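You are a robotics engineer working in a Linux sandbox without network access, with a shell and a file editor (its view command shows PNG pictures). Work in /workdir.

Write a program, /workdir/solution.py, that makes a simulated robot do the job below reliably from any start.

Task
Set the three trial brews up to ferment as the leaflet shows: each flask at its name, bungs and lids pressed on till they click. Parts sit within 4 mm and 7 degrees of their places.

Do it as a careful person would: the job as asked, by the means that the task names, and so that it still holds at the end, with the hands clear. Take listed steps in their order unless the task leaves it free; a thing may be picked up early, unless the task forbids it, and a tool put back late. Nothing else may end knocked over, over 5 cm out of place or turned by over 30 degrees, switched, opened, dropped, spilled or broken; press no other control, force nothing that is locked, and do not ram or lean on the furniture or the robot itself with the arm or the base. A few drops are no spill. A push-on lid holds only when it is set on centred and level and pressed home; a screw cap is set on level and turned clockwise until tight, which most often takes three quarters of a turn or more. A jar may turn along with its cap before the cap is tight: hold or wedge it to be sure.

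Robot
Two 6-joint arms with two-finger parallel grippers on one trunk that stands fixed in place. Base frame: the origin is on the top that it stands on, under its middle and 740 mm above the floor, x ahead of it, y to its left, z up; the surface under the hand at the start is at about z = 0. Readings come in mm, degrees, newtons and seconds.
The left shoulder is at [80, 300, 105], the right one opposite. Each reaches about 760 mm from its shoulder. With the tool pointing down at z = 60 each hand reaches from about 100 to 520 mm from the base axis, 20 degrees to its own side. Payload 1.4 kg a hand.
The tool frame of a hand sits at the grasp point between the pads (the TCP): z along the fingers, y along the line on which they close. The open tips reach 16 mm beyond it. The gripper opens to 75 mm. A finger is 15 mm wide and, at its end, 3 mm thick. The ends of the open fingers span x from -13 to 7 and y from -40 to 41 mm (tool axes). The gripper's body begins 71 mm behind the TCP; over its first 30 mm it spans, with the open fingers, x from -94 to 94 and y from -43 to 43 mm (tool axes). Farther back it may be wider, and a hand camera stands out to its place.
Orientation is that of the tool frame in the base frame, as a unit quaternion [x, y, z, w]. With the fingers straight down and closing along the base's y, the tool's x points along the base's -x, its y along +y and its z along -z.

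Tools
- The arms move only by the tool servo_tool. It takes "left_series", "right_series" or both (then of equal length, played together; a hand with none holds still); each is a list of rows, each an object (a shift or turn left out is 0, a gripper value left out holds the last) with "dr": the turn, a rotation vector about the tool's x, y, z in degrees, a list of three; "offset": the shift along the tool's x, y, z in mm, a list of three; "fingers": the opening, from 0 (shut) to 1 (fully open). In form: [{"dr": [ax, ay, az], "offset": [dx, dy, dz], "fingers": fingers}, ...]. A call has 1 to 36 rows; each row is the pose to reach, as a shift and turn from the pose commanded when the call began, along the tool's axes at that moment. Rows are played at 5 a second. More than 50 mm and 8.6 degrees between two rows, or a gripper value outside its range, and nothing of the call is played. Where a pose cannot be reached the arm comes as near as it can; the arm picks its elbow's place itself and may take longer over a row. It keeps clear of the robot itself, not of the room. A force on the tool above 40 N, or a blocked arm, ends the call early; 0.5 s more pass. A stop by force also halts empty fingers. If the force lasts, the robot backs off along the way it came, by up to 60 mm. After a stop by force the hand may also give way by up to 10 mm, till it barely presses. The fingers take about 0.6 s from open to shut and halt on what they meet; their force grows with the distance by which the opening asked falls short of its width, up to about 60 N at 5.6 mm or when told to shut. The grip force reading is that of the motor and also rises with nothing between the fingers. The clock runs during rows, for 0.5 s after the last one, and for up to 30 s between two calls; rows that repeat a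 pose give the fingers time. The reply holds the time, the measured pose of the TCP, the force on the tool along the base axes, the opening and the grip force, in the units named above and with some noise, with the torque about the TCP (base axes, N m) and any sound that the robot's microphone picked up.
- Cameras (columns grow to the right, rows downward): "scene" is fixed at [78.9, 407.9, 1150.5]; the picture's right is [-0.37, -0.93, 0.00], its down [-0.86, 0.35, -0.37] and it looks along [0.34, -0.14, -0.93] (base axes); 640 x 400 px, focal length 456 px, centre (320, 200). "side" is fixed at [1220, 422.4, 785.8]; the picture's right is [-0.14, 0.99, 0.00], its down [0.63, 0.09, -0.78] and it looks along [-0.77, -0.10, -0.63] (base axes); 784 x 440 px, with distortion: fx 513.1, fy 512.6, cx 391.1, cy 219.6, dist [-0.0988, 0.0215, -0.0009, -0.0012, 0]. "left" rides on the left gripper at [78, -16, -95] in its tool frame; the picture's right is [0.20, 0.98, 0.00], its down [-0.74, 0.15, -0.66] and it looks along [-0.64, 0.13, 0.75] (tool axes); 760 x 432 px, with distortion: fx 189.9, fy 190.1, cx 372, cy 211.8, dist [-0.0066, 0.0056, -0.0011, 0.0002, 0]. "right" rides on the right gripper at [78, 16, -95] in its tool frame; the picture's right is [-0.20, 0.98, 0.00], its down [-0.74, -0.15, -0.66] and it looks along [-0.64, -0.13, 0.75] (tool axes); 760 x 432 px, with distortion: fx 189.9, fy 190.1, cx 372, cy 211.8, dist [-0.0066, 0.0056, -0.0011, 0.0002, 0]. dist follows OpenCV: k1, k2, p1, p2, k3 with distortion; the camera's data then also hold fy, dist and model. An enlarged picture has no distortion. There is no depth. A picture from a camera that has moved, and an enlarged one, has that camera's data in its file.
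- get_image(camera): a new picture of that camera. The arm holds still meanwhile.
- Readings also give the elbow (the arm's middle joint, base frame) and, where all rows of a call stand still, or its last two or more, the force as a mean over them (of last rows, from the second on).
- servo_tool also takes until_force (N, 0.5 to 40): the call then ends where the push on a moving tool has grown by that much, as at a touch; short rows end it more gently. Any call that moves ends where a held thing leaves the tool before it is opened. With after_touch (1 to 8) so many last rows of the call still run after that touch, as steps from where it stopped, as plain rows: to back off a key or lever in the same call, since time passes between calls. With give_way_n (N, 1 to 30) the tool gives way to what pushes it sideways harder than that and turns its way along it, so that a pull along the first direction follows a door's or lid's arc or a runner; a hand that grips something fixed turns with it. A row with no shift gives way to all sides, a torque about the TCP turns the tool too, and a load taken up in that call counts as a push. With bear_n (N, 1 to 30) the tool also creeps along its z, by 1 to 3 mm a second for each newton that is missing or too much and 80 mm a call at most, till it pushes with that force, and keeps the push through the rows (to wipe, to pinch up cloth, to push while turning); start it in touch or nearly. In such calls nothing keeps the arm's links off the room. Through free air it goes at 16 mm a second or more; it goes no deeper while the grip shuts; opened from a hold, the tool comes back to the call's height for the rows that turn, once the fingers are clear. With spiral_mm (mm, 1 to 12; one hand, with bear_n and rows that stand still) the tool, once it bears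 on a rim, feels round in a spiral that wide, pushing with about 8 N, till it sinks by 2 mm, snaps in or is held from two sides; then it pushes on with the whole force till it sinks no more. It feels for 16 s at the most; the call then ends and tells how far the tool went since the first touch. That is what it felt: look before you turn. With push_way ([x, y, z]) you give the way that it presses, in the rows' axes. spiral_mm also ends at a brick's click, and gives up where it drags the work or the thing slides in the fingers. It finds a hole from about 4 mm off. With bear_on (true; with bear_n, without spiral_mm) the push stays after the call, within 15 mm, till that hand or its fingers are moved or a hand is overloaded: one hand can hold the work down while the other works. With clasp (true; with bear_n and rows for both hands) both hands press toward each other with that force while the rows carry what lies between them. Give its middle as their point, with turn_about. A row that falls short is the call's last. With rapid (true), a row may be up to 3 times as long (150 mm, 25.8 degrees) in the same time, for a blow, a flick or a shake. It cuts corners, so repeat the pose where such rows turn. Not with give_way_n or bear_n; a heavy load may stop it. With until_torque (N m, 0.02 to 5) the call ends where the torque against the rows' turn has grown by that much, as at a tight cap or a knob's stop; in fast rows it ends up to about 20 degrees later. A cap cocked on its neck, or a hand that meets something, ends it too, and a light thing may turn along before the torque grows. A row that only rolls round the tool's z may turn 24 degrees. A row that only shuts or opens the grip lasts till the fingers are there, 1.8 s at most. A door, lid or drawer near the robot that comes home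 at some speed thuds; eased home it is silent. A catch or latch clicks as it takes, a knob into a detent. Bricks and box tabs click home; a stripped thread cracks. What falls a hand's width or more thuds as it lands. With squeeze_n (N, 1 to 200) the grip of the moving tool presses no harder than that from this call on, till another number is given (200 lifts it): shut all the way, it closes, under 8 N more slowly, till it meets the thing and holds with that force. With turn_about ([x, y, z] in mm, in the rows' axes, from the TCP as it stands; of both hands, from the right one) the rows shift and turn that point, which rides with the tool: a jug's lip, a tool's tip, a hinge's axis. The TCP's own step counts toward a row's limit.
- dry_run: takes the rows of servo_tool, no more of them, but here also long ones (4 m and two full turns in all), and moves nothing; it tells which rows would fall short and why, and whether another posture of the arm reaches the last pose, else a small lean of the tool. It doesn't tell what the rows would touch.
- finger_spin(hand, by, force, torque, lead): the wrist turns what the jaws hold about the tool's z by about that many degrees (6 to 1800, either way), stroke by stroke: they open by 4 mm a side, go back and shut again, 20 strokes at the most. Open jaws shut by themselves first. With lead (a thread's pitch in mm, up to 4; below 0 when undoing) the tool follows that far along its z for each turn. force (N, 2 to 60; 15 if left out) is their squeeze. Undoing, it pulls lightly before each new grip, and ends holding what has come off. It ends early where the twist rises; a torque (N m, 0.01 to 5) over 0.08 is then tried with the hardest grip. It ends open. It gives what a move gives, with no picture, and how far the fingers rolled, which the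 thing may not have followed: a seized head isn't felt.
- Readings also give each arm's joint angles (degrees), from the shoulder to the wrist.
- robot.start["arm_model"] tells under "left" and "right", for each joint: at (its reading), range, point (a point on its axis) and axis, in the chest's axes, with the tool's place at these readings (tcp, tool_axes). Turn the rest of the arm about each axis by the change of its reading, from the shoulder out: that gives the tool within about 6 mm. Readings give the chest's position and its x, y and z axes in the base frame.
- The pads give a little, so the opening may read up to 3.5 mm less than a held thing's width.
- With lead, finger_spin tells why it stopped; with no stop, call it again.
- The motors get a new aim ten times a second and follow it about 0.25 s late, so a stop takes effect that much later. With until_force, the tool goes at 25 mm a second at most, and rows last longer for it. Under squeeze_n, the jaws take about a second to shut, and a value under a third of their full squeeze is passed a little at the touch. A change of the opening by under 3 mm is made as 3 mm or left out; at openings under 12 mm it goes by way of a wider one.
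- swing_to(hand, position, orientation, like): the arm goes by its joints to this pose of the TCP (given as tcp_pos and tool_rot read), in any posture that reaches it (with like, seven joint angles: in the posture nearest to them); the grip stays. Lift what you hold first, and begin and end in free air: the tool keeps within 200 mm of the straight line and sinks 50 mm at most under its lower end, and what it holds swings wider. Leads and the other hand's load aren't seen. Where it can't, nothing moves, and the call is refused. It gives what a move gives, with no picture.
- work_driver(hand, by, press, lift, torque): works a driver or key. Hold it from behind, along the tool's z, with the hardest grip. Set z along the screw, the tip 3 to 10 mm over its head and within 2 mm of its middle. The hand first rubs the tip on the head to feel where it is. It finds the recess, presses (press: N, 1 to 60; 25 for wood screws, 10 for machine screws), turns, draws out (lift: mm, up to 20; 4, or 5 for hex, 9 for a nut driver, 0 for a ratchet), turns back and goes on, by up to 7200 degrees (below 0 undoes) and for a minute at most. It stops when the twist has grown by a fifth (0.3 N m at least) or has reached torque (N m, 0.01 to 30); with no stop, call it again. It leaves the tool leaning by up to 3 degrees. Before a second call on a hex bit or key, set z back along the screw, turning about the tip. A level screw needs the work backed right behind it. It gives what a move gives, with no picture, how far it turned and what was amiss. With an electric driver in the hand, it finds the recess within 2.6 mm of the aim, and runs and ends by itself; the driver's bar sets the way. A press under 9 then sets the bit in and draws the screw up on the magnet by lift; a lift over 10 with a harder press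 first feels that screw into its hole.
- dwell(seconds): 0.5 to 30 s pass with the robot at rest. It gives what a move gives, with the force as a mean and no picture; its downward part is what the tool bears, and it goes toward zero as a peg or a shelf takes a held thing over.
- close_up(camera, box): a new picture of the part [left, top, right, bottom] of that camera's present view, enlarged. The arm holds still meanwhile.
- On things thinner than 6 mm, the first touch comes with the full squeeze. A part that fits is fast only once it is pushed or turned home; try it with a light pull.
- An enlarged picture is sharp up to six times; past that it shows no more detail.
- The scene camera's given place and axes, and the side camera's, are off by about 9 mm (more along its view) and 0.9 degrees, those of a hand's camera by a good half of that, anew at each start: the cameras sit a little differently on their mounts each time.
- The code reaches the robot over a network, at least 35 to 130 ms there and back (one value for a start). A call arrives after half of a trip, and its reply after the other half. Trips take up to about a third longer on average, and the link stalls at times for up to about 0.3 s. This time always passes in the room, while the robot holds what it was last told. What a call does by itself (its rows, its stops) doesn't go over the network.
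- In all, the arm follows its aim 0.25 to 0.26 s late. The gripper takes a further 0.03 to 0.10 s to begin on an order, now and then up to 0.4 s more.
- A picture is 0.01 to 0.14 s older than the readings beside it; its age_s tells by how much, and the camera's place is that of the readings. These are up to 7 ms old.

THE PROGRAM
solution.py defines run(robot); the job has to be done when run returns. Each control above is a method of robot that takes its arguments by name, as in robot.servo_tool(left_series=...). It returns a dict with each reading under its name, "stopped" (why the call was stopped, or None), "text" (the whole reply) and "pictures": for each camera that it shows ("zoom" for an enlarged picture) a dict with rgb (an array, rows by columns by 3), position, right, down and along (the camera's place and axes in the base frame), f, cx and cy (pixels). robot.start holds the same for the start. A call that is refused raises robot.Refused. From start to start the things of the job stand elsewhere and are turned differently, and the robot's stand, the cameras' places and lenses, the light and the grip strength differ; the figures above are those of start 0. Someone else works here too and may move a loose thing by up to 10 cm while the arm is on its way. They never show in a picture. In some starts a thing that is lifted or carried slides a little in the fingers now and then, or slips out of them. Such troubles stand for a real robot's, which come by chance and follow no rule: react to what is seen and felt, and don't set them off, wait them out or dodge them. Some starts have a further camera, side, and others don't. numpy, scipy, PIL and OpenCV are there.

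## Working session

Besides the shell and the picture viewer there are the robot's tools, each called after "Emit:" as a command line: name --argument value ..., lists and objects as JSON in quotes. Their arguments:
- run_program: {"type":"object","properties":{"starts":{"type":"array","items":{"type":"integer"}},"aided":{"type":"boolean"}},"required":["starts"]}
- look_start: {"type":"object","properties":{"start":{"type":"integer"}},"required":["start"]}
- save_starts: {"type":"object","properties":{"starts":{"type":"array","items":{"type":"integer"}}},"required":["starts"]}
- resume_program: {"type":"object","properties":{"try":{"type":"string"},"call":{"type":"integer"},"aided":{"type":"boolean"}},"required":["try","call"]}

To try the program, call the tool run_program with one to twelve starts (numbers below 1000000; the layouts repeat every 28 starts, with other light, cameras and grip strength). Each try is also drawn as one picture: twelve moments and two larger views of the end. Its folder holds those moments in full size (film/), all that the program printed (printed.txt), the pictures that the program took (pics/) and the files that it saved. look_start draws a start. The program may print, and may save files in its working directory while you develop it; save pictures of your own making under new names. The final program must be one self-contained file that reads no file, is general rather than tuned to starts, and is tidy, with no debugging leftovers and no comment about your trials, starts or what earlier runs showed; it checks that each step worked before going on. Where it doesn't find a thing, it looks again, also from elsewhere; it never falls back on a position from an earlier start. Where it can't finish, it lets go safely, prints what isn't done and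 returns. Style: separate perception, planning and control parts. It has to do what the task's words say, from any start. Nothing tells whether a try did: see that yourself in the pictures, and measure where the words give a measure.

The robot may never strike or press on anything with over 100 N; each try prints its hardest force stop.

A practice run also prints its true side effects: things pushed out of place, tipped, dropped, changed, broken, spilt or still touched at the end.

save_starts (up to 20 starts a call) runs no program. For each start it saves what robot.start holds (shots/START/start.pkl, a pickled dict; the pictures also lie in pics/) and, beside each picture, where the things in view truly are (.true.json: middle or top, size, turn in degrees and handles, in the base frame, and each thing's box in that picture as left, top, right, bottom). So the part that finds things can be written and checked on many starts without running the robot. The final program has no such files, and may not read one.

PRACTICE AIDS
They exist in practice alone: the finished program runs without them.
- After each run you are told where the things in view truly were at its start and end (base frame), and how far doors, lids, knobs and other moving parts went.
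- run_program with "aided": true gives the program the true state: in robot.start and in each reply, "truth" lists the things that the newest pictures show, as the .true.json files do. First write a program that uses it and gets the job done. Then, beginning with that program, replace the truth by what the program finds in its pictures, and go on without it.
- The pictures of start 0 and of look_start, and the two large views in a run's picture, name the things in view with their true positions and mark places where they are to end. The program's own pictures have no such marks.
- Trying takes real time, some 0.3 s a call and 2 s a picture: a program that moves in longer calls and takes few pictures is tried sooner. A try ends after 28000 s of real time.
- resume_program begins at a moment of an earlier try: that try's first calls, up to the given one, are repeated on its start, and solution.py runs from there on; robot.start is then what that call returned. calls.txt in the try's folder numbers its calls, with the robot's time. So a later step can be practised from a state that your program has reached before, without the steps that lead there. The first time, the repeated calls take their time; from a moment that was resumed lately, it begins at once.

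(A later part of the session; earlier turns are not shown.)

```bash
cd /workdir && cat src/c_edges.py src/d_world.py
```

```text
# ======================================================================================
# PERCEPTION: fitting a shape's edges to a picture
# ======================================================================================

class Picture:
    """A picture with its lens. Its pose is the one that the robot reports."""

    def __init__(self, data, balance=np.ones(3)):
        self.rgb = np.asarray(data["rgb"], np.float32) * np.float32(balance)
        self.size = np.array(self.rgb.shape[1::-1])
        self.focal = np.array([data["f"], data.get("fy", data["f"])], float)
        self.centre = np.array([data["cx"], data["cy"]], float) - 0.5
        self.distortion = data.get("dist")
        axes = np.array([data["right"], data["down"], data["along"]], float).T
        self.pose = frame(data["position"], Rotation.from_matrix(axes).as_matrix())

    def project(self, points):
        """Pixels of points given in the camera's axes."""
        depth = np.maximum(points[..., 2], 1.0)
        x, y = np.clip(points[..., 0] / depth, -4, 4), np.clip(points[..., 1] / depth, -4, 4)
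        if self.distortion is not None:
            k1, k2, p1, p2, k3 = self.distortion
            r = np.minimum(x * x + y * y, 6.0)
            gain = 1 + r * (k1 + r * (k2 + r * k3))
            x, y = (x * gain + 2 * p1 * x * y + p2 * (r + 2 * x * x),
                    y * gain + 2 * p2 * x * y + p1 * (r + 2 * y * y))
        return np.stack([x, y], -1) * self.focal + self.centre

    def contains(self, points, border=3):
        pixels = self.project(points)
        return (points[..., 2] > 15) & (pixels > border).all(-1) & (pixels < self.size - 1 - border).all(-1)

    def colours(self, pixels, image=None):
        flat = np.float32(pixels).reshape(-1, pixels.shape[-2], 2)
        image = self.rgb if image is None else image
        rows = [cv2.remap(image, flat[i:i + 30000], None, cv2.INTER_LINEAR, borderMode=cv2.BORDER_REPLICATE)
                for i in range(0, len(flat), 30000)]
        return np.concatenate(rows).reshape(pixels.shape[:-1] + image.shape[2:])


def chroma(rgb):
    red, green, blue = rgb[..., 0], rgb[..., 1], rgb[..., 2]
    return np.stack([red - green, (red + green) / 2 - blue], -1) / (red + green + blue + 20)[..., None]


MATERIAL_CHROMA = chroma(np.array([m[0] for m in MATERIALS.values()], float))
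MATERIAL_SPREAD, MATERIAL_PALE = np.array([m[1:] for m in MATERIALS.values()]).T


def likeness(rgb, material):
    """From 0 to 1: how well colours suit a material, in any brightness."""
    hue, want = chroma(rgb), MATERIAL_CHROMA[material]
    share = (hue * want).sum(-1) / ((want * want).sum(-1) + 1e-9)
    miss = hue - np.clip(share, MATERIAL_PALE[material], 1.5)[..., None] * want
    return 1 / (1 + ((miss * miss).sum(-1) / MATERIAL_SPREAD[material] ** 2) ** 2)


class Profiles:
    """The edges that a picture has across each sample of an outline, and how the pose moves them."""

    def __init__(self, picture, outline, pose, spread, widest):
        """pose: the thing in the camera's axes; spread: a root of that pose's covariance."""
        points = apply(pose, outline.points)
        pixels = picture.project(points)
        slopes = np.stack([picture.project(points + 0.05 * axis) - pixels for axis in pose[:3, :3].T], -1) / 0.05
        tangents = unit(np.einsum("nij,nj->ni", slopes, outline.tangents))
        normals = tangents[:, ::-1] * (-1, 1)
        normals *= np.where(np.einsum("ni,nij,nj->n", normals, slopes, outline.inward) < 0, -1, 1)[:, None]
        shifts = np.einsum("ni,nij->nj", normals, slopes)
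        self.pixels, self.normals = pixels, normals
        self.jacobian = np.c_[shifts, np.cross(outline.points, shifts)]
        self.scale = np.median(np.linalg.norm(slopes, 2, axis=(1, 2)))       # pixels per mm
        self.sigma = np.linalg.norm(self.jacobian @ spread, axis=1)
        self.reach = int(np.clip(3.3 * np.percentile(self.sigma, 85) + 5, 6, widest))
        self.grain = float(np.clip(0.22 * self.scale, 0.7, 1.6))
        self._find_edges(picture, outline, tangents)

    def _find_edges(self, picture, outline, tangents):
        gap = int(round(2.2 * self.grain))
        steps = np.arange(-self.reach - gap, self.reach + gap + 1.0)
        lines = self.pixels[:, None] + steps[:, None] * self.normals[:, None]
        beside = np.linspace(-1, 1, 5) * np.clip(0.7 * self.scale, 1, 4)
        strips = np.mean([picture.colours(lines + b * tangents[:, None]) for b in beside], axis=0)
        slope = np.linalg.norm(gaussian_filter1d(strips, self.grain, axis=1, order=1), axis=2) * 2.5 * self.grain
        smooth = gaussian_filter1d(strips, 0.7 * self.grain, axis=1)
        inner, outer = smooth[:, 2 * gap:], smooth[:, :-2 * gap]
        count = slope.shape[1]
        left, middle, right = (slope[:, gap + k:count - gap + k] for k in (-1, 0, 1))
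        peak = (middle > left) & (middle >= right) & (middle > 3)
        self.offsets = steps[gap:-gap] + np.where(peak, (left - right) / (2 * (left - 2 * middle + right) - 1e-6), 0)
        own, other = outline.inner[:, None], outline.outer[:, None]
        suits = likeness(inner, own) * np.where(other == ANY, 1, 0.2 + 0.8 * likeness(outer, other))
        stands_out = np.where((other == ANY) & (MATERIAL_PALE[own] > 0.4) & (own != ANY),
                              1 - 0.75 * likeness(outer, own), 1)
        contrast = middle ** 2 / (middle ** 2 + np.where(own == ANY, 9.0, 12.0) ** 2)
        inside = ((lines[:, gap:-gap] > gap) & (lines[:, gap:-gap] < picture.size - 1 - gap)).all(-1)
        self.strength = peak * inside * contrast * suits * stands_out

    def scores(self, moves, width):
        """How well each row of edge shifts meets edges, judged at a width in pixels."""
        heat = np.zeros_like(self.strength)
        for k in range(-int(2.5 * width), int(2.5 * width) + 1):
            heat = np.maximum(heat, np.roll(self.strength, k, axis=1) * np.exp(-0.5 * (k / width) ** 2))
        heat[:, [0, -1]] = 0
        columns = np.clip(np.rint(moves).astype(int) + self.reach, 0, 2 * self.reach)
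        return np.log(0.15 + heat)[np.arange(len(heat)), columns].mean(1)

    def nearest(self, moves, width):
        """The best edge near each shifted sample: its offset and its weight."""
        weights = self.strength * np.exp(-0.5 * ((self.offsets - moves[:, None]) / width) ** 2)
        rows, best = np.arange(len(moves)), weights.argmax(1)
        return self.offsets[rows, best], weights[rows, best]


class Sighting:
    """A thing's pose in a camera's axes as the picture alone has it: pose, twist and information."""

    def __init__(self, pose, twist, information, quality, count):
        self.pose, self.twist, self.information = pose, twist, information
        self.quality, self.count = quality, count


class EdgeFit:
    """Looks for a shape near an expected pose, within that pose's covariance."""

    EVIDENCE = 40.0      # how many independent edge samples a thing is worth
    FEWEST = 14

    def __init__(self, picture, shape, expected, covariance, hidden, rng):
        """hidden(points) tells which points, in the camera's axes, lie behind something else."""
        self.picture, self.shape, self.expected, self.hidden, self.rng = picture, shape, expected, hidden, rng
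        values, vectors = np.linalg.eigh(covariance)
        self.spread = vectors * np.sqrt(np.maximum(values, 1e-12))

    def pose_at(self, guess):
        return self.expected @ twist_to_frame(self.spread @ guess)

    def profiles(self, guess, widest):
        pose = self.pose_at(guess)
        outline = self.shape.outline(inverse(pose)[:3, 3])
        outline = outline.pick(outline.seen & self.picture.contains(apply(pose, outline.points)))
        if len(outline.points) >= self.FEWEST:
            outline = outline.pick(~self.hidden(apply(pose, outline.points)))
        if len(outline.points) < self.FEWEST:
            return None
        return Profiles(self.picture, outline, pose, self.spread, widest)

    def search(self, profiles):
        """A few distinct guesses at which many edges meet."""
        effect = profiles.jacobian @ self.spread
        guesses = np.vstack([np.zeros(6), 1.3 * self.rng.standard_normal((3000, 6))])
        width = max(0.3 * np.median(profiles.sigma), profiles.grain)
        gram = effect.T @ effect / len(effect)
        while True:
            scores = self.EVIDENCE * profiles.scores(guesses @ effect.T, width) - 0.5 * (guesses ** 2).sum(1)
            leaders = self._distinct(guesses[np.argsort(-scores)[:300]], effect, width, 12)
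            if width <= profiles.grain:
                return self._distinct(leaders, effect, 3 * width, 4)
            scatter = np.linalg.cholesky(np.linalg.inv(3 * gram / width ** 2 + 3 * np.eye(6)))
            guesses = np.repeat(leaders, 120, axis=0)
            guesses = np.vstack([leaders, guesses + self.rng.standard_normal(guesses.shape) @ scatter.T])
            width = max(0.6 * width, profiles.grain)

    @staticmethod
    def _distinct(guesses, effect, apart, most):
        moves, kept = guesses @ effect.T, []
        free = np.ones(len(guesses), bool)
        while free.any() and len(kept) < most:
            kept.append(int(np.argmax(free)))
            free &= np.sqrt(((moves - moves[kept[-1]]) ** 2).mean(1)) > apart
        return guesses[kept]

    def refine(self, guess):
        """Pulls a guess onto the edges near it; gives its score and the sighting."""
        for widths in ((4, 3, 2), (2, 1.5, 1.2, 1.2)):
            profiles = self.profiles(guess, 16)
            if profiles is None:
                return -np.inf, None
            effect, origin = profiles.jacobian @ self.spread, guess
            noise = np.hypot(0.35, 0.12 * profiles.scale)
            for width in widths:
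                offsets, found = profiles.nearest(effect @ (guess - origin), width * profiles.grain)
                weights = found * min(1, self.EVIDENCE / max(found.sum(), 1)) / noise ** 2
                gram = (effect.T * weights) @ effect
                guess = np.linalg.solve(gram + np.eye(6), (effect.T * weights) @ offsets + gram @ origin)
        information = (profiles.jacobian.T * weights) @ profiles.jacobian
        twist = np.linalg.lstsq(information, (profiles.jacobian.T * weights) @ offsets, rcond=1e-9)[0]
        score = self.EVIDENCE * np.log(0.15 + found).mean() - 0.5 * guess @ guess
        return score, Sighting(self.pose_at(origin), twist, information, found.mean(), len(found))

    def best(self):
        profiles = self.profiles(np.zeros(6), 150)
        if profiles is None:
            return None
        return max((self.refine(guess) for guess in self.search(profiles)), key=lambda fit: fit[0])[1]


# ======================================================================================
# PERCEPTION: what is known about arms, cameras and things, and how well
# ======================================================================================

def spread(shift, angle_deg):
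    """Six standard deviations of a pose; each argument is one number or three."""
    return np.r_[np.broadcast_to(shift, 3), np.broadcast_to(angle_deg, 3) * DEG]


class Body:
    """A thing or a camera, with its pose in the axes of its parent (None is the base)."""

    def __init__(self, kind, local, parent=None):
        self.kind, self.local, self.parent = kind, local, parent
        self.shape = SHAPES.get(kind)
        self.block = None

    @property
    def pose(self):
        return self.local if self.parent is None else self.parent.pose @ self.local

    def hulls(self):
        pose = self.pose
        return [hull.moved(pose) for hull in self.shape.hulls]

    def jacobian(self, size):
        """How the errors in the filter move this body, in its own axes."""
        out = np.zeros((6, size))
        if self.parent is not None:
            out += adjoint(inverse(self.local)) @ self.parent.jacobian(size)
        out[:, self.block] += np.eye(6)
        return out

    def correct(self, step):
        self.local = self.local @ twist_to_frame(step)


class Hand:
    """Where a tool truly is. The arm's foot is a little off, and each joint departs from its reading
    by an offset, by flex and play that follow the motor's torque, and by a wobble."""

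    DOUBT = np.array([[0.1, 1, 1, 3, 1.5, 1.5], [0.02, 0.02, 0.02, 0.3, 0.5, 0.5], [0.15, 0.1, 0.1, 0.25, 0.15, 0.15],
                      [0.06, 0.04, 0.04, 0.08, 0.1, 0.1]]) * DEG
    USUAL = np.array([[0] * 6, [-0.02, -0.02, -0.02, -0.3, -0.5, -0.5], [-0.12, -0.05, -0.05, -0.1, -0.05, -0.05],
                      [0] * 6]) * DEG
    shape = None

    def __init__(self, side):
        self.side, self.kinematics = side, Kinematics(side)
        self.foot = Body("foot", frame(self.kinematics.base))
        self.errors = self.USUAL.copy()
        self.read, self.command = np.zeros(6), np.zeros(6)
        self.opening = OPEN
        self.block = None

    def causes(self, read, lag):
        stiffness = self.kinematics.STIFFNESS
        torque = stiffness * lag - self.kinematics.gravity_torque(read)
        return np.array([np.ones(6), torque, np.tanh(torque / (0.1 * DEG * stiffness)), np.ones(6)])

    def departure(self, read, lag):
        """The true joint angles less the read ones, with the motors aiming lag ahead."""
        return (self.causes(read, lag) * self.errors).sum(0)

    @property
    def misplacement(self):
        return self.foot.pose @ frame(-self.kinematics.base)

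    @property
    def posture(self):
        return self.read + self.departure(self.read, self.command - self.read)

    @property
    def pose(self):
        return self.misplacement @ self.kinematics.forward(self.posture)

    def posture_for(self, poses):
        return self.kinematics.inverse(inverse(self.misplacement) @ poses)

    def room(self, postures):
        """How far the joints are from their limits, truly and as read."""
        return np.minimum(self.kinematics.room(postures), self.kinematics.room(postures - self.errors[0]))

    def balls(self, postures):
        balls = link_balls(self.kinematics, postures)
        balls[..., :3] = apply(self.misplacement, balls[..., :3])
        return balls

    def jacobian(self, size):
        posture = self.posture
        tool = self.kinematics.forward(posture)
        own_axes = np.kron(np.eye(2), tool[:3, :3].T) @ self.kinematics.jacobian(posture)
        out = adjoint(inverse(tool) @ frame(self.kinematics.base)) @ self.foot.jacobian(size)
        out[:, self.block] = np.hstack([own_axes * cause for cause in self.causes(self.read, self.command - self.read)])
        return out

    def correct(self, step):
        self.errors += step.reshape(self.errors.shape)


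class World:
    """A Kalman filter over all bodies and hands."""

    def __init__(self):
        self.covariance = np.zeros((0, 0))
        self.members, self.things = [], []
        self.fence = None
        self.hands = {side: self.add(Hand(side), Hand.DOUBT.ravel()) for side in ("left", "right")}
        for hand in self.hands.values():
            self.add(hand.foot, spread((12, 12, 6), (1, 1, 1.5)))

    def add(self, member, sigmas):
        size = len(self.covariance)
        member.block = slice(size, size + len(sigmas))
        self.covariance = np.pad(self.covariance, (0, len(sigmas)))
        self.members.append(member)
        self.loosen(member, sigmas)
        return member

    def all(self, *kinds):
        return [thing for thing in self.things if thing.kind in kinds]

    def one(self, kind):
        return self.all(kind)[0]

    def carried(self, hand):
        return next((thing for thing in self.things if thing.parent is hand), None)

    def loosen(self, member, sigmas):
        self.covariance[member.block, member.block] += np.diag(np.square(sigmas))

    def reset(self, body, local, parent, sigmas):
        """Forgets where a body was."""
        body.local, body.parent = local, parent
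        self.covariance[body.block, :] = self.covariance[:, body.block] = 0
        self.loosen(body, sigmas)

    def relation(self, body, reference):
        """The body's pose in the axes of reference, and how the filter's errors move it."""
        size = len(self.covariance)
        if reference is None:
            return body.pose, body.jacobian(size)
        pose = inverse(reference.pose) @ body.pose
        return pose, body.jacobian(size) - adjoint(inverse(pose)) @ reference.jacobian(size)

    def doubt(self, body, reference):
        """The covariance of the body's pose relative to reference, in the body's axes."""
        jacobian = self.relation(body, reference)[1]
        return jacobian @ self.covariance @ jacobian.T

    def attach(self, body, parent):
        """From now on the body moves with parent."""
        change = np.eye(len(self.covariance))
        body.local, change[body.block] = self.relation(body, parent)
        body.parent = parent
        self.covariance = change @ self.covariance @ change.T

    def set_posture(self, hand, read):
        """Takes a new reading; the wobble is forgotten as far as the joints have moved."""
        travel = np.abs(read - hand.read)
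        keep = np.exp(-(travel + 0.3 * travel.max()) / (5 * DEG))
        rows = np.arange(hand.block.stop - 6, hand.block.stop)
        hand.read = read
        hand.errors[-1] *= keep
        self.covariance[rows, :] *= keep[:, None]
        self.covariance[:, rows] *= keep
        self.covariance[rows, rows] += (1 - keep ** 2) * Hand.DOUBT[-1] ** 2

    def observe(self, body, reference, pose, information, twist=np.zeros(6), limit=np.inf):
        """Takes in that the body lies at pose (moved by twist) in the axes of reference.

        Refuses, and gives False, if that is more than limit standard deviations from what is known.
        """
        values, vectors = np.linalg.eigh((information + information.T) / 2)
        whiten = (vectors * np.sqrt(np.maximum(values, 0))).T
        total = np.zeros(len(self.covariance))
        for turn_number in range(3):
            believed, jacobian = self.relation(body, reference)
            miss = whiten @ (twist - frame_to_twist(inverse(pose) @ believed))
            effect = whiten @ jacobian
            weight = np.linalg.inv(effect @ self.covariance @ effect.T + np.eye(6))
            if turn_number == 0 and miss @ weight @ miss > limit ** 2:
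                return False
            gain = self.covariance @ effect.T @ weight
            step = gain @ (miss + effect @ total) - total
            total += step
            for member in self.members:
                member.correct(step[member.block])
        self.covariance -= gain @ effect @ self.covariance
        self.covariance = (self.covariance + self.covariance.T) / 2
        return True

    def constrain(self, body, reference, pose, sigmas):
        self.observe(body, reference, pose, np.diag(1 / np.square(sigmas)))
```

```bash
cd /workdir && cat src/e_eyes.py src/f_find.py
```

```text
# ======================================================================================
# PERCEPTION: taking pictures and reading things from them
# ======================================================================================

class Camera(Body):
    """A fixed camera, or one that rides on a hand."""

    def __init__(self, name, data, hand):
        self.lens = Picture(data)
        self.mount = self.lens.pose if hand is None else inverse(hand.kinematics.forward(hand.read)) @ self.lens.pose
        self.balance = np.ones(3)
        super().__init__(name, self.mount, hand)

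    def sees(self, points):
        return self.lens.contains(apply(inverse(self.pose), points))

    def box_round(self, points, margin):
        """The part of the view that holds these points, with a margin in mm; None if it has none of them."""
        points = apply(inverse(self.pose), points)
        points = points[points[:, 2] > 15]
        if not self.lens.contains(points).any():
            return None
        pixels, pad = self.lens.project(points), margin * self.lens.focal / points[:, 2:]
        low, high = np.maximum((pixels - pad).min(0), 0), np.minimum((pixels + pad).max(0), self.lens.size)
        half = np.maximum(high - low, self.lens.size / 6) / 2
        middle = np.clip((low + high) / 2, half, self.lens.size - half)
        return [int(v) for v in (*(middle - half), *(middle + half))]


class Group:
    """Several bodies as one shape, in the axes of the first."""

    def __init__(self, bodies, hidden):
        self.bodies, self.hidden = bodies, hidden
        self.poses = [inverse(bodies[0].pose) @ body.pose for body in bodies]

    def outline(self, eye):
        parts = []
        for body, pose in zip(self.bodies, self.poses):
            part = body.shape.outline(apply(inverse(pose), eye))
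            part = part.pick(part.seen & ~self.hidden(body, apply(body.pose, part.points)))
            parts.append(Outline(apply(pose, part.points), part.tangents @ pose[:3, :3].T,
                                 part.inward @ pose[:3, :3].T, part.inner, part.outer, True))
        return Outline.join(parts)


class Eyes:
    """Takes pictures and feeds what they show into the world's filter."""

    GOOD = 0.42          # the share of a thing's edges that must be found

    def __init__(self, robot, world):
        self.robot, self.world = robot, world
        self.rng = np.random.default_rng(0)
        self.cameras = {}
        for name, data in robot.start["pictures"].items():
            hand = world.hands.get(name)
            doubt = spread((3, 3, 6), 0.5) if hand else spread((6, 6, 12), 0.8)
            self.cameras[name] = world.add(Camera(name, data, hand), doubt)
        self.fixed = [camera for camera in self.cameras.values() if camera.parent is None]
        self.fixed.sort(key=lambda camera: camera.pose[2, 2])

    def take(self, camera, box=None):
        if box is None:
            data = self.robot.get_image(camera=camera.kind)["pictures"][camera.kind]
        else:
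            data = self.robot.close_up(camera=camera.kind, box=box)["pictures"]["zoom"]
        picture, hand = Picture(data, camera.balance), camera.parent
        if hand is not None:
            read = hand.kinematics.inverse(picture.pose @ inverse(camera.mount))
            if np.abs(read - hand.read).max() < 1.5 * DEG:
                self.world.set_posture(hand, read)
        return picture

    # ---------------------------------------------------------------- what hides what

    def robot_parts(self, camera):
        """The robot as hulls and balls, less what lies round this camera."""
        hulls, balls = list(MAST), []
        for hand in self.world.hands.values():
            pose = hand.pose
            hulls += [hull.moved(pose) for hull in finger_hulls(hand.opening) + [GRIPPER_BODY]]
            hulls += foot_hulls(hand.kinematics)
            balls.append(hand.balls(hand.posture))
            if camera.parent is not hand:
                own = camera_balls(hand.kinematics)
                balls.append(np.c_[apply(pose, own[:, :3]), own[:, 3]])
        return hulls, np.concatenate(balls)

    def hidden_test(self, camera, ignore=()):
        """A function that tells which points of a body the camera can't see for other things."""
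        eye = camera.pose[:3, 3]
        robot_hulls, balls = self.robot_parts(camera)
        things = {thing: thing.hulls() for thing in self.world.things if thing not in ignore}
        margin = 0.5 if camera.parent else 3.0

        def hidden(body, points):
            length = np.linalg.norm(points - eye, axis=1)
            rays = (points - eye) / length[:, None]
            along = np.clip(rays @ (balls[:, :3] - eye).T, 0, length[:, None])
            out = (np.linalg.norm(eye + along[..., None] * rays[:, None] - balls[:, :3], axis=2) < balls[:, 3]).any(1)
            for hull in robot_hulls:
                out |= hull.hides(points, eye, margin)
            for thing, hulls in things.items():
                if thing is not body:
                    touching = body is not None and (thing is body.parent or thing.parent is body)
                    for hull in hulls:
                        out |= hull.hides(points, eye, -0.3 if touching else 1.0)
            return out

        return hidden

    def in_view(self, camera, body):
        """The share of a body's edges that the camera would see now."""
        outline = body.shape.outline(apply(inverse(body.pose), camera.pose[:3, 3]))
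        points = apply(body.pose, outline.points[outline.seen])
        return np.mean(camera.sees(points) & ~self.hidden_test(camera)(body, points)) if len(points) else 0.0

    # ---------------------------------------------------------------- measuring

    def sight(self, camera, picture, body, shape=None, slack=spread(0.4, 0.4)):
        """Fits a body to a picture, without believing it yet."""
        expected, _ = self.world.relation(body, camera)
        covariance = self.world.doubt(body, camera) + np.diag(slack ** 2)
        test, pose = self.hidden_test(camera), camera.pose

        def hidden(points):
            return np.zeros(len(points), bool) if shape else test(body, apply(pose, points))

        return EdgeFit(picture, shape or body.shape, expected, covariance, hidden, self.rng).best()

    def believe(self, camera, body, sighting, floor=None):
        """Takes a sighting in, with the errors that a picture has beyond its noise."""
        middle = np.zeros(3) if body.shape is None else body.shape.middle
        ray = apply(inverse(sighting.pose), np.zeros(3)) - middle
        errors = np.diag((spread(0.15, 0.35) if floor is None else floor) ** 2)
        errors[:3, :3] += np.outer(ray, ray) * 0.003 ** 2
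        about_middle = adjoint(frame(middle))
        errors = about_middle @ errors @ about_middle.T
        information = np.linalg.solve(np.eye(6) + sighting.information @ errors, sighting.information)
        return self.world.observe(body, camera, sighting.pose, information, sighting.twist, limit=6.5)

    def measure(self, camera, picture, body, least=GOOD):
        sighting = self.sight(camera, picture, body)
        return sighting is not None and sighting.quality > least and self.believe(camera, body, sighting)

    def track(self, camera, picture, body, slack):
        """Measures a body that may have shifted by about slack since it was last seen."""
        near, far = self.sight(camera, picture, body), self.sight(camera, picture, body, slack=slack)
        known = near.quality if near else 0
        if known > self.GOOD and (far is None or far.quality < known + 0.08) and self.believe(camera, body, near):
            return True
        if far is None or far.quality < self.GOOD:
            return False
        self.world.loosen(body, slack)
        return self.believe(camera, body, far)

    def close_up(self, camera, bodies, points=None):
        """A picture that just holds these bodies, or these points on them."""
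        if points is None:
            points = np.concatenate([apply(body.pose, body.shape.corners) for body in bodies])
        doubt = max(np.sqrt(np.diag(self.world.doubt(body, camera))[:3].max()) for body in bodies)
        box = camera.box_round(points, 5 + 2.5 * doubt)
        return None if box is None else self.take(camera, box)

    def look(self, camera, bodies, points=None):
        """Measures bodies in one close-up; gives those that were seen."""
        picture = self.close_up(camera, bodies, points)
        return [body for body in bodies if picture is not None and self.measure(camera, picture, body)]

    def look_round(self, camera):
        """Measures the things that stand in the camera's whole view, which calibrates it and its arm."""
        picture = self.take(camera)
        eye = camera.pose[:3, 3]
        near = [thing for thing in self.world.things if thing.kind != "leaflet" and not self.held(thing)
                and thing.shape.size / np.linalg.norm(apply(thing.pose, thing.shape.middle) - eye) > 0.1
                and self.in_view(camera, thing) > 0.3]
        near.sort(key=lambda thing: -thing.shape.size)
        if near and np.diag(self.world.doubt(near[0], camera))[3:].max() > DEG ** 2:
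            sighting = self.sight(camera, picture, near[0], Group(near, self.hidden_test(camera)))
            if sighting is None or sighting.quality < 0.35:
                return []
            self.believe(camera, near[0], sighting, spread(3, 0.7))
        return [thing for thing in near if self.measure(camera, picture, thing, 0.5)]

    @staticmethod
    def held(body):
        return isinstance(body.parent, Hand)

    # ---------------------------------------------------------------- setting the cameras up

    def balance_colours(self, camera, picture):
        """Takes out the camera's colour cast, judging by the bench between the robot's feet and ahead."""
        points = self.rng.uniform((60, -350, 0), (560, 500, 0), (4000, 3))
        points = points[camera.sees(points)]
        points = points[~self.hidden_test(camera)(None, points)] if self.world.things else points
        if len(points) < 50:
            return
        colours = picture.colours(picture.project(apply(inverse(camera.pose), points))[None])[0]
        bench = np.array(MATERIALS["table"][0], float)
        miss = np.linalg.norm(chroma(colours) - chroma(bench), axis=1)
        colour = np.median(colours[miss <= np.percentile(miss, 40)], axis=0)
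        for _ in range(3):
            colour = np.median(colours[np.linalg.norm(chroma(colours) - chroma(colour), axis=1) < 0.04], axis=0)
        gain = bench / colour
        camera.balance = camera.balance * np.clip(gain / gain.mean(), 0.75, 1.33)

    def find_fingers(self, camera):
        """Measures how a hand camera sits, from the open fingers in its picture."""
        hand, shape = camera.parent, open_fingers_shape()
        picture = self.take(camera, camera.box_round(apply(hand.pose, shape.corners), 10))
        expected, _ = self.world.relation(hand, camera)
        sighting = EdgeFit(picture, shape, expected, self.world.doubt(hand, camera),
                           lambda points: np.zeros(len(points), bool), self.rng).best()
        return sighting is not None and sighting.quality > 0.55 and self.believe(camera, hand, sighting, spread(0.5, 0.8))


# ======================================================================================
# PERCEPTION: finding things whose place isn't known
# ======================================================================================

def ring(radius, height, count=10, share=1.0):
    """Points on a level circle, or on the share of it that lies towards x."""
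    angles = (np.arange(count) + 0.5 - count / 2) * 2 * np.pi * share / count
    return np.c_[radius * np.cos(angles), radius * np.sin(angles), np.full(count, height)]


def rim(half_length, half_width, height):
    """Points round a level rectangle."""
    sides = [(x, s * half_width, height) for x in np.linspace(-half_length, half_length, 9) for s in (-1, 1)]
    ends = [(s * half_length, y, height) for y in np.linspace(-0.7, 0.7, 4) * half_width for s in (-1, 1)]
    return np.array(sides + ends)


class Marks:
    """Points in a thing that show its colour, and points just beside it. A round thing's x faces the camera."""

    def __init__(self, material, inside, beside, brightness=(0, 9), oblong=False, bench=0.8):
        """brightness: the least and the most, as a share of the bench's; bench: how much it counts beside it."""
        self.material, self.inside, self.beside = MATERIAL_INDEX[material], np.vstack(inside), np.vstack(beside)
        self.brightness, self.oblong, self.bench = brightness, oblong, bench
        self.radius = np.hypot(*self.inside[:, :2].T).max()


MARKS = {
    "leaflet": Marks("paper", [rim(203, 90, 4), rim(203, 45, 130), rim(203, 1, 257)],
                     [rim(222, 110, 0), rim(222, 50, 130), rim(210, 0, 282)], (0.4, 9), oblong=True, bench=0),
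    "stand": Marks("dark", [rim(192, 30, 20), rim(192, 52, 12)], [rim(216, 72, 12)], (0, 1.15), oblong=True),
    "holder": Marks("wood", [rim(92, 28, 24), rim(60, 28, 10)], [rim(118, 52, 16)], oblong=True),
    "water": Marks("blue", [ring(15, 114), ring(22, 112)], [ring(36, 110, 14)]),
    **{name: Marks(name, [ring(33, 96, 9, 0.45), ring(33, 86, 8, 0.45), ring(33, 20, 4, 0.4)],
                   [ring(48, 10, 8, 0.5), ring(48, 115, 8, 0.5) * (-1, 1, 1)]) for name in BREWS},
    "bung": Marks("red", [ring(10, 27), ring(16, 24)], [ring(29, 20, 14)]),
    "lid": Marks("green", [ring(7, 10), ring(17, 9)], [ring(29, 6, 14)]),
    "float": Marks("yellow", [ring(6, 8, 5), ring(6, 17, 5), ring(6, 26, 5)], [ring(21, 15, 14)]),
}


class Scan:
    """Looks through a whole picture for the colours of things that stand on the bench."""

    AREA = np.stack(np.meshgrid(np.arange(-150, 1050, 7.0), np.arange(-850, 950, 7.0), 0), -1)[:, :, 0]

    def __init__(self, eyes, camera, ignore=()):
        """Leaves out the robot, and the known things but for those to ignore."""
        self.picture, self.rng = eyes.take(camera), eyes.rng
        self.to_camera, self.eye = inverse(camera.pose), camera.pose[:3, 3]
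        self.smooth = cv2.GaussianBlur(self.picture.rgb, (0, 0), 0.6)
        self.bench = likeness(self.smooth, MATERIAL_INDEX["table"])
        brightness = self.smooth.sum(-1)
        self.brightness = brightness / np.median(brightness[self.bench >= min(0.9, self.bench.max())])
        self.covered = np.zeros(brightness.shape, np.uint8)
        hulls, balls = eyes.robot_parts(camera)
        ball = np.vstack([ring(1, 0), ring(0.7, 0.7), ring(0.7, -0.7)])
        for x, y, z, radius in balls:
            self.cover(apply(self.to_camera, radius * ball + (x, y, z)))
        for hull in hulls + [hull for thing in eyes.world.things if thing not in ignore for hull in thing.hulls()]:
            self.cover(apply(self.to_camera, hull.corners))
        self.area = self._bench_area()
        self.tree = KDTree(self.area[:, :2])

    def _bench_area(self):
        """The points of the grid that lie on the bench, in view and not at its very edge."""
        points = apply(self.to_camera, self.AREA)
        in_view = self.picture.contains(points)
        hue = chroma(self.picture.colours(self.picture.project(points), self.smooth))
        bare = in_view & (np.linalg.norm(hue - MATERIAL_CHROMA[MATERIAL_INDEX["table"]], axis=-1) < 0.04)
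        bare = cv2.morphologyEx(np.uint8(bare), cv2.MORPH_OPEN, np.ones((7, 7)), borderValue=0)
        _, labels, stats, _ = cv2.connectedComponentsWithStats(bare)
        sizes = stats[labels, cv2.CC_STAT_AREA] * bare
        bench = np.zeros_like(bare)
        if sizes.any():
            cv2.fillConvexPoly(bench, cv2.convexHull(cv2.findNonZero(np.uint8(sizes > 0.15 * sizes.max()))), 1)
        return self.AREA[in_view & (cv2.erode(bench, np.ones((5, 5))) > 0)]

    def cover(self, corners):
        """Leaves out a convex solid, given in the camera's axes."""
        if corners[:, 2].min() > 15:
            cv2.fillConvexPoly(self.covered, cv2.convexHull(np.int32(self.picture.project(corners).round())), 1)

    def _maps(self, marks):
        """For each pixel: how well it suits the thing, how well its surroundings, and whether it is seen."""
        own = likeness(self.smooth, marks.material) ** 2
        own *= (self.brightness > marks.brightness[0]) & (self.brightness < marks.brightness[1])
        maps = np.dstack([own, (1 - marks.bench * (1 - self.bench)) * (1 - own), np.ones_like(own)])
        maps[self.covered > 0] = maps[[0, -1]] = maps[:, [0, -1]] = 0
        return np.float32(maps)

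    def _sample(self, maps, points, spots):
        """The means of the maps over points, for each spot (x, y, yaw)."""
        placed = np.einsum("nij,mj->nmi", turn(2, spots[:, 2]), points) + spots[:, None] * (1, 1, 0)
        return self.picture.colours(self.picture.project(apply(self.to_camera, placed)), maps).mean(1)

    def _scores(self, maps, marks, spots):
        if not marks.oblong:
            spots[:, 2] = np.arctan2(self.eye[1] - spots[:, 1], self.eye[0] - spots[:, 0])
        inside, beside = self._sample(maps, marks.inside, spots), self._sample(maps, marks.beside, spots)
        scores = inside[:, 0] / (0.3 + 0.7 * inside[:, 2]) * beside[:, 1] / (0.2 + 0.8 * beside[:, 2])
        return scores * np.isfinite(self.tree.query(spots[:, :2], distance_upper_bound=0.4 * marks.radius + 8)[0])

    def candidates(self, kind, most):
        """The likeliest poses of a kind of thing, in the camera's axes and best first."""
        marks = MARKS[kind]
        maps = self._maps(marks)
        if not len(self.area):
            return []
        seeds = self.area[self._sample(maps, np.array([(0, 0, marks.inside[:, 2].mean())]), self.area)[:, 0] > 0.3]
        if not len(seeds):
            return []
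        scatter = np.array([0.3 * marks.radius + 3, 0.3 * marks.radius + 3, 0.5])
        spots = self.rng.choice(seeds, min(8 * len(seeds), 20000 if marks.oblong else 5000))
        spots[:, 2] = self.rng.uniform(0, np.pi, len(spots))
        spots += turn(2, spots[:, 2])[..., 0] * marks.radius * self.rng.uniform(-0.8, 0.8, (len(spots), 1))
        for shrink in (1, 0.6, 0.35, 0.2, 0.1, 0.05, 0):
            scores = self._scores(maps, marks, spots)
            leaders = self._apart(spots, scores, 0.5 * marks.radius + 10, 2 * most + 8)
            best, best_scores = spots[leaders], scores[leaders]
            spots = np.repeat(best, 150 if marks.oblong else 30, axis=0)
            spots = np.vstack([best, spots + shrink * scatter * self.rng.standard_normal(spots.shape)])
        return [self.to_camera @ upright((*best[k, :2], 0), best[k, 2])
                for k in self._apart(best, best_scores, marks.radius + 12, most) if best_scores[k] > 0.12]

    @staticmethod
    def _apart(spots, scores, apart, most):
        kept, scores = [], scores.copy()
        while len(kept) < most and scores.max() > -1:
            kept.append(int(scores.argmax()))
            scores[np.linalg.norm(spots[:, :2] - spots[kept[-1], :2], axis=1) < apart] = -2
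        return kept


class Finder:
    """Puts the things of the job into the world, and finds those again that have left their place."""

    COUNTS = {"stand": 1, "holder": 1, "bung": 3, "lid": 2, "float": 2, "water": 1, "leaflet": 1,
              "plum": 1, "cider": 1, "ginger": 1, "cup": 2, "tube": 1}
    ON_BENCH = spread((60, 60, 0.3), (0.1, 0.1, 30))

    def __init__(self, eyes):
        self.eyes, self.world = eyes, eyes.world

    def missing(self):
        return [kind for kind, count in self.COUNTS.items() if len(self.world.all(kind)) < count]

    def search(self, camera):
        """Adds what the camera shows of the things that are still missing."""
        scan = Scan(self.eyes, camera)
        for kind in [kind for kind in self.missing() if kind in MARKS]:
            for seen in scan.candidates(kind, self.COUNTS[kind] + 3):
                if kind not in self.missing():
                    break
                found, sighting = self._confirm(camera, kind, camera.pose @ seen)
                if found in self.missing():
                    thing = self.world.add(Body(found, frame()), self.ON_BENCH)
                    self.world.things.append(thing)
                    self._stand_at(thing, camera, sighting)
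                    for hull in thing.shape.hulls:
                        scan.cover(apply(sighting.pose, hull.corners))
        if self.world.all("holder"):
            self._search_holder(camera, self.world.one("holder"))

    def find_again(self, thing, camera):
        """Looks for a thing on the bench, beginning near where it was."""
        riders = [other for other in self.world.things if thing in (other, other.parent)]
        found = [camera.pose @ seen for seen in Scan(self.eyes, camera, riders).candidates(thing.kind, 4)]
        for pose in sorted(found, key=lambda pose: np.linalg.norm(pose[:2, 3] - thing.pose[:2, 3])):
            kind, sighting = self._confirm(camera, thing.kind, pose, riders)
            if kind == thing.kind:
                self._stand_at(thing, camera, sighting)
                return True
        return False

    def _stand_at(self, thing, camera, sighting):
        pose = camera.pose @ sighting.pose
        self.world.reset(thing, upright(pose[:3, 3] * (1, 1, 0), yaw_of(pose)), None, self.ON_BENCH)
        self.eyes.believe(camera, thing, sighting)

    def _occupied(self, kind, pose, ignore=()):
        foot = apply(pose, SHAPES[kind].middle * (1, 1, 0) + (0, 0, 6))
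        return any(hull.distance(foot) < 0 for thing in self.world.things if thing not in ignore
                   and thing.kind != "leaflet" for hull in thing.hulls())

    def _fit(self, camera, picture, kind, pose, sigmas, ignore=()):
        hidden, view = self.eyes.hidden_test(camera, ignore), camera.pose
        return EdgeFit(picture, SHAPES[kind], inverse(view) @ pose, np.diag(sigmas ** 2),
                       lambda points: hidden(None, apply(view, points)), self.eyes.rng).best()

    def _confirm(self, camera, kind, pose, ignore=()):
        """What a close-up shows where a kind of thing seems to stand: its kind and sighting, or (None, None)."""
        marks, kinds = MARKS[kind], BREWS if kind in BREWS else (kind,)
        slack = 4 + 0.1 * marks.radius
        box = camera.box_round(apply(pose, SHAPES[kind].corners), 3 * slack)
        if box is None or self._occupied(kind, pose, ignore):
            return None, None
        picture, sigmas = self.eyes.take(camera, box), spread((slack, slack, 10), (1.2, 1.2, 4))
        fits = [(kind, self._fit(camera, picture, kind, pose @ upright((0, 0, 0), yaw), sigmas, ignore))
                for kind in kinds for yaw in ((0, np.pi) if marks.oblong else (0,))]
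        fits = [(kind, sighting) for kind, sighting in fits if sighting and sighting.quality > Eyes.GOOD
                and not self._occupied(kind, camera.pose @ sighting.pose, ignore)]
        return max(fits, key=lambda fit: fit[1].quality, default=(None, None))

    def _search_holder(self, camera, holder):
        """The cups stand in their seats, and the tube in its socket, turned any way."""
        wanted = [("cup", [upright(seat)]) for seat in CUP_SEATS]
        wanted.append(("tube", [upright(TUBE_SEAT, yaw) for yaw in np.arange(12) * np.pi / 6]))
        for kind, guesses in wanted:
            if any(np.linalg.norm(thing.local[:3, 3] - guesses[0][:3, 3]) < 20 for thing in self.world.all(kind)):
                continue
            corners = np.concatenate([apply(holder.pose @ guess, SHAPES[kind].corners) for guess in guesses])
            picture = self.eyes.close_up(camera, [holder], corners)
            if picture is None:
                continue
            fits = [self._fit(camera, picture, kind, holder.pose @ guess, spread(2.5, (1.5, 1.5, 12)))
                    for guess in guesses]
            best = max(filter(None, fits), key=lambda fit: fit.quality * min(fit.count, 70), default=None)
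            if best is not None and best.quality > Eyes.GOOD:
                local = upright(guesses[0][:3, 3], yaw_of(inverse(holder.pose) @ camera.pose @ best.pose))
                thing = self.world.add(Body(kind, local, holder), spread((0.7, 0.7, 0.5), (1, 1, 5)))
                self.world.things.append(thing)
                self.eyes.believe(camera, thing, best)
```

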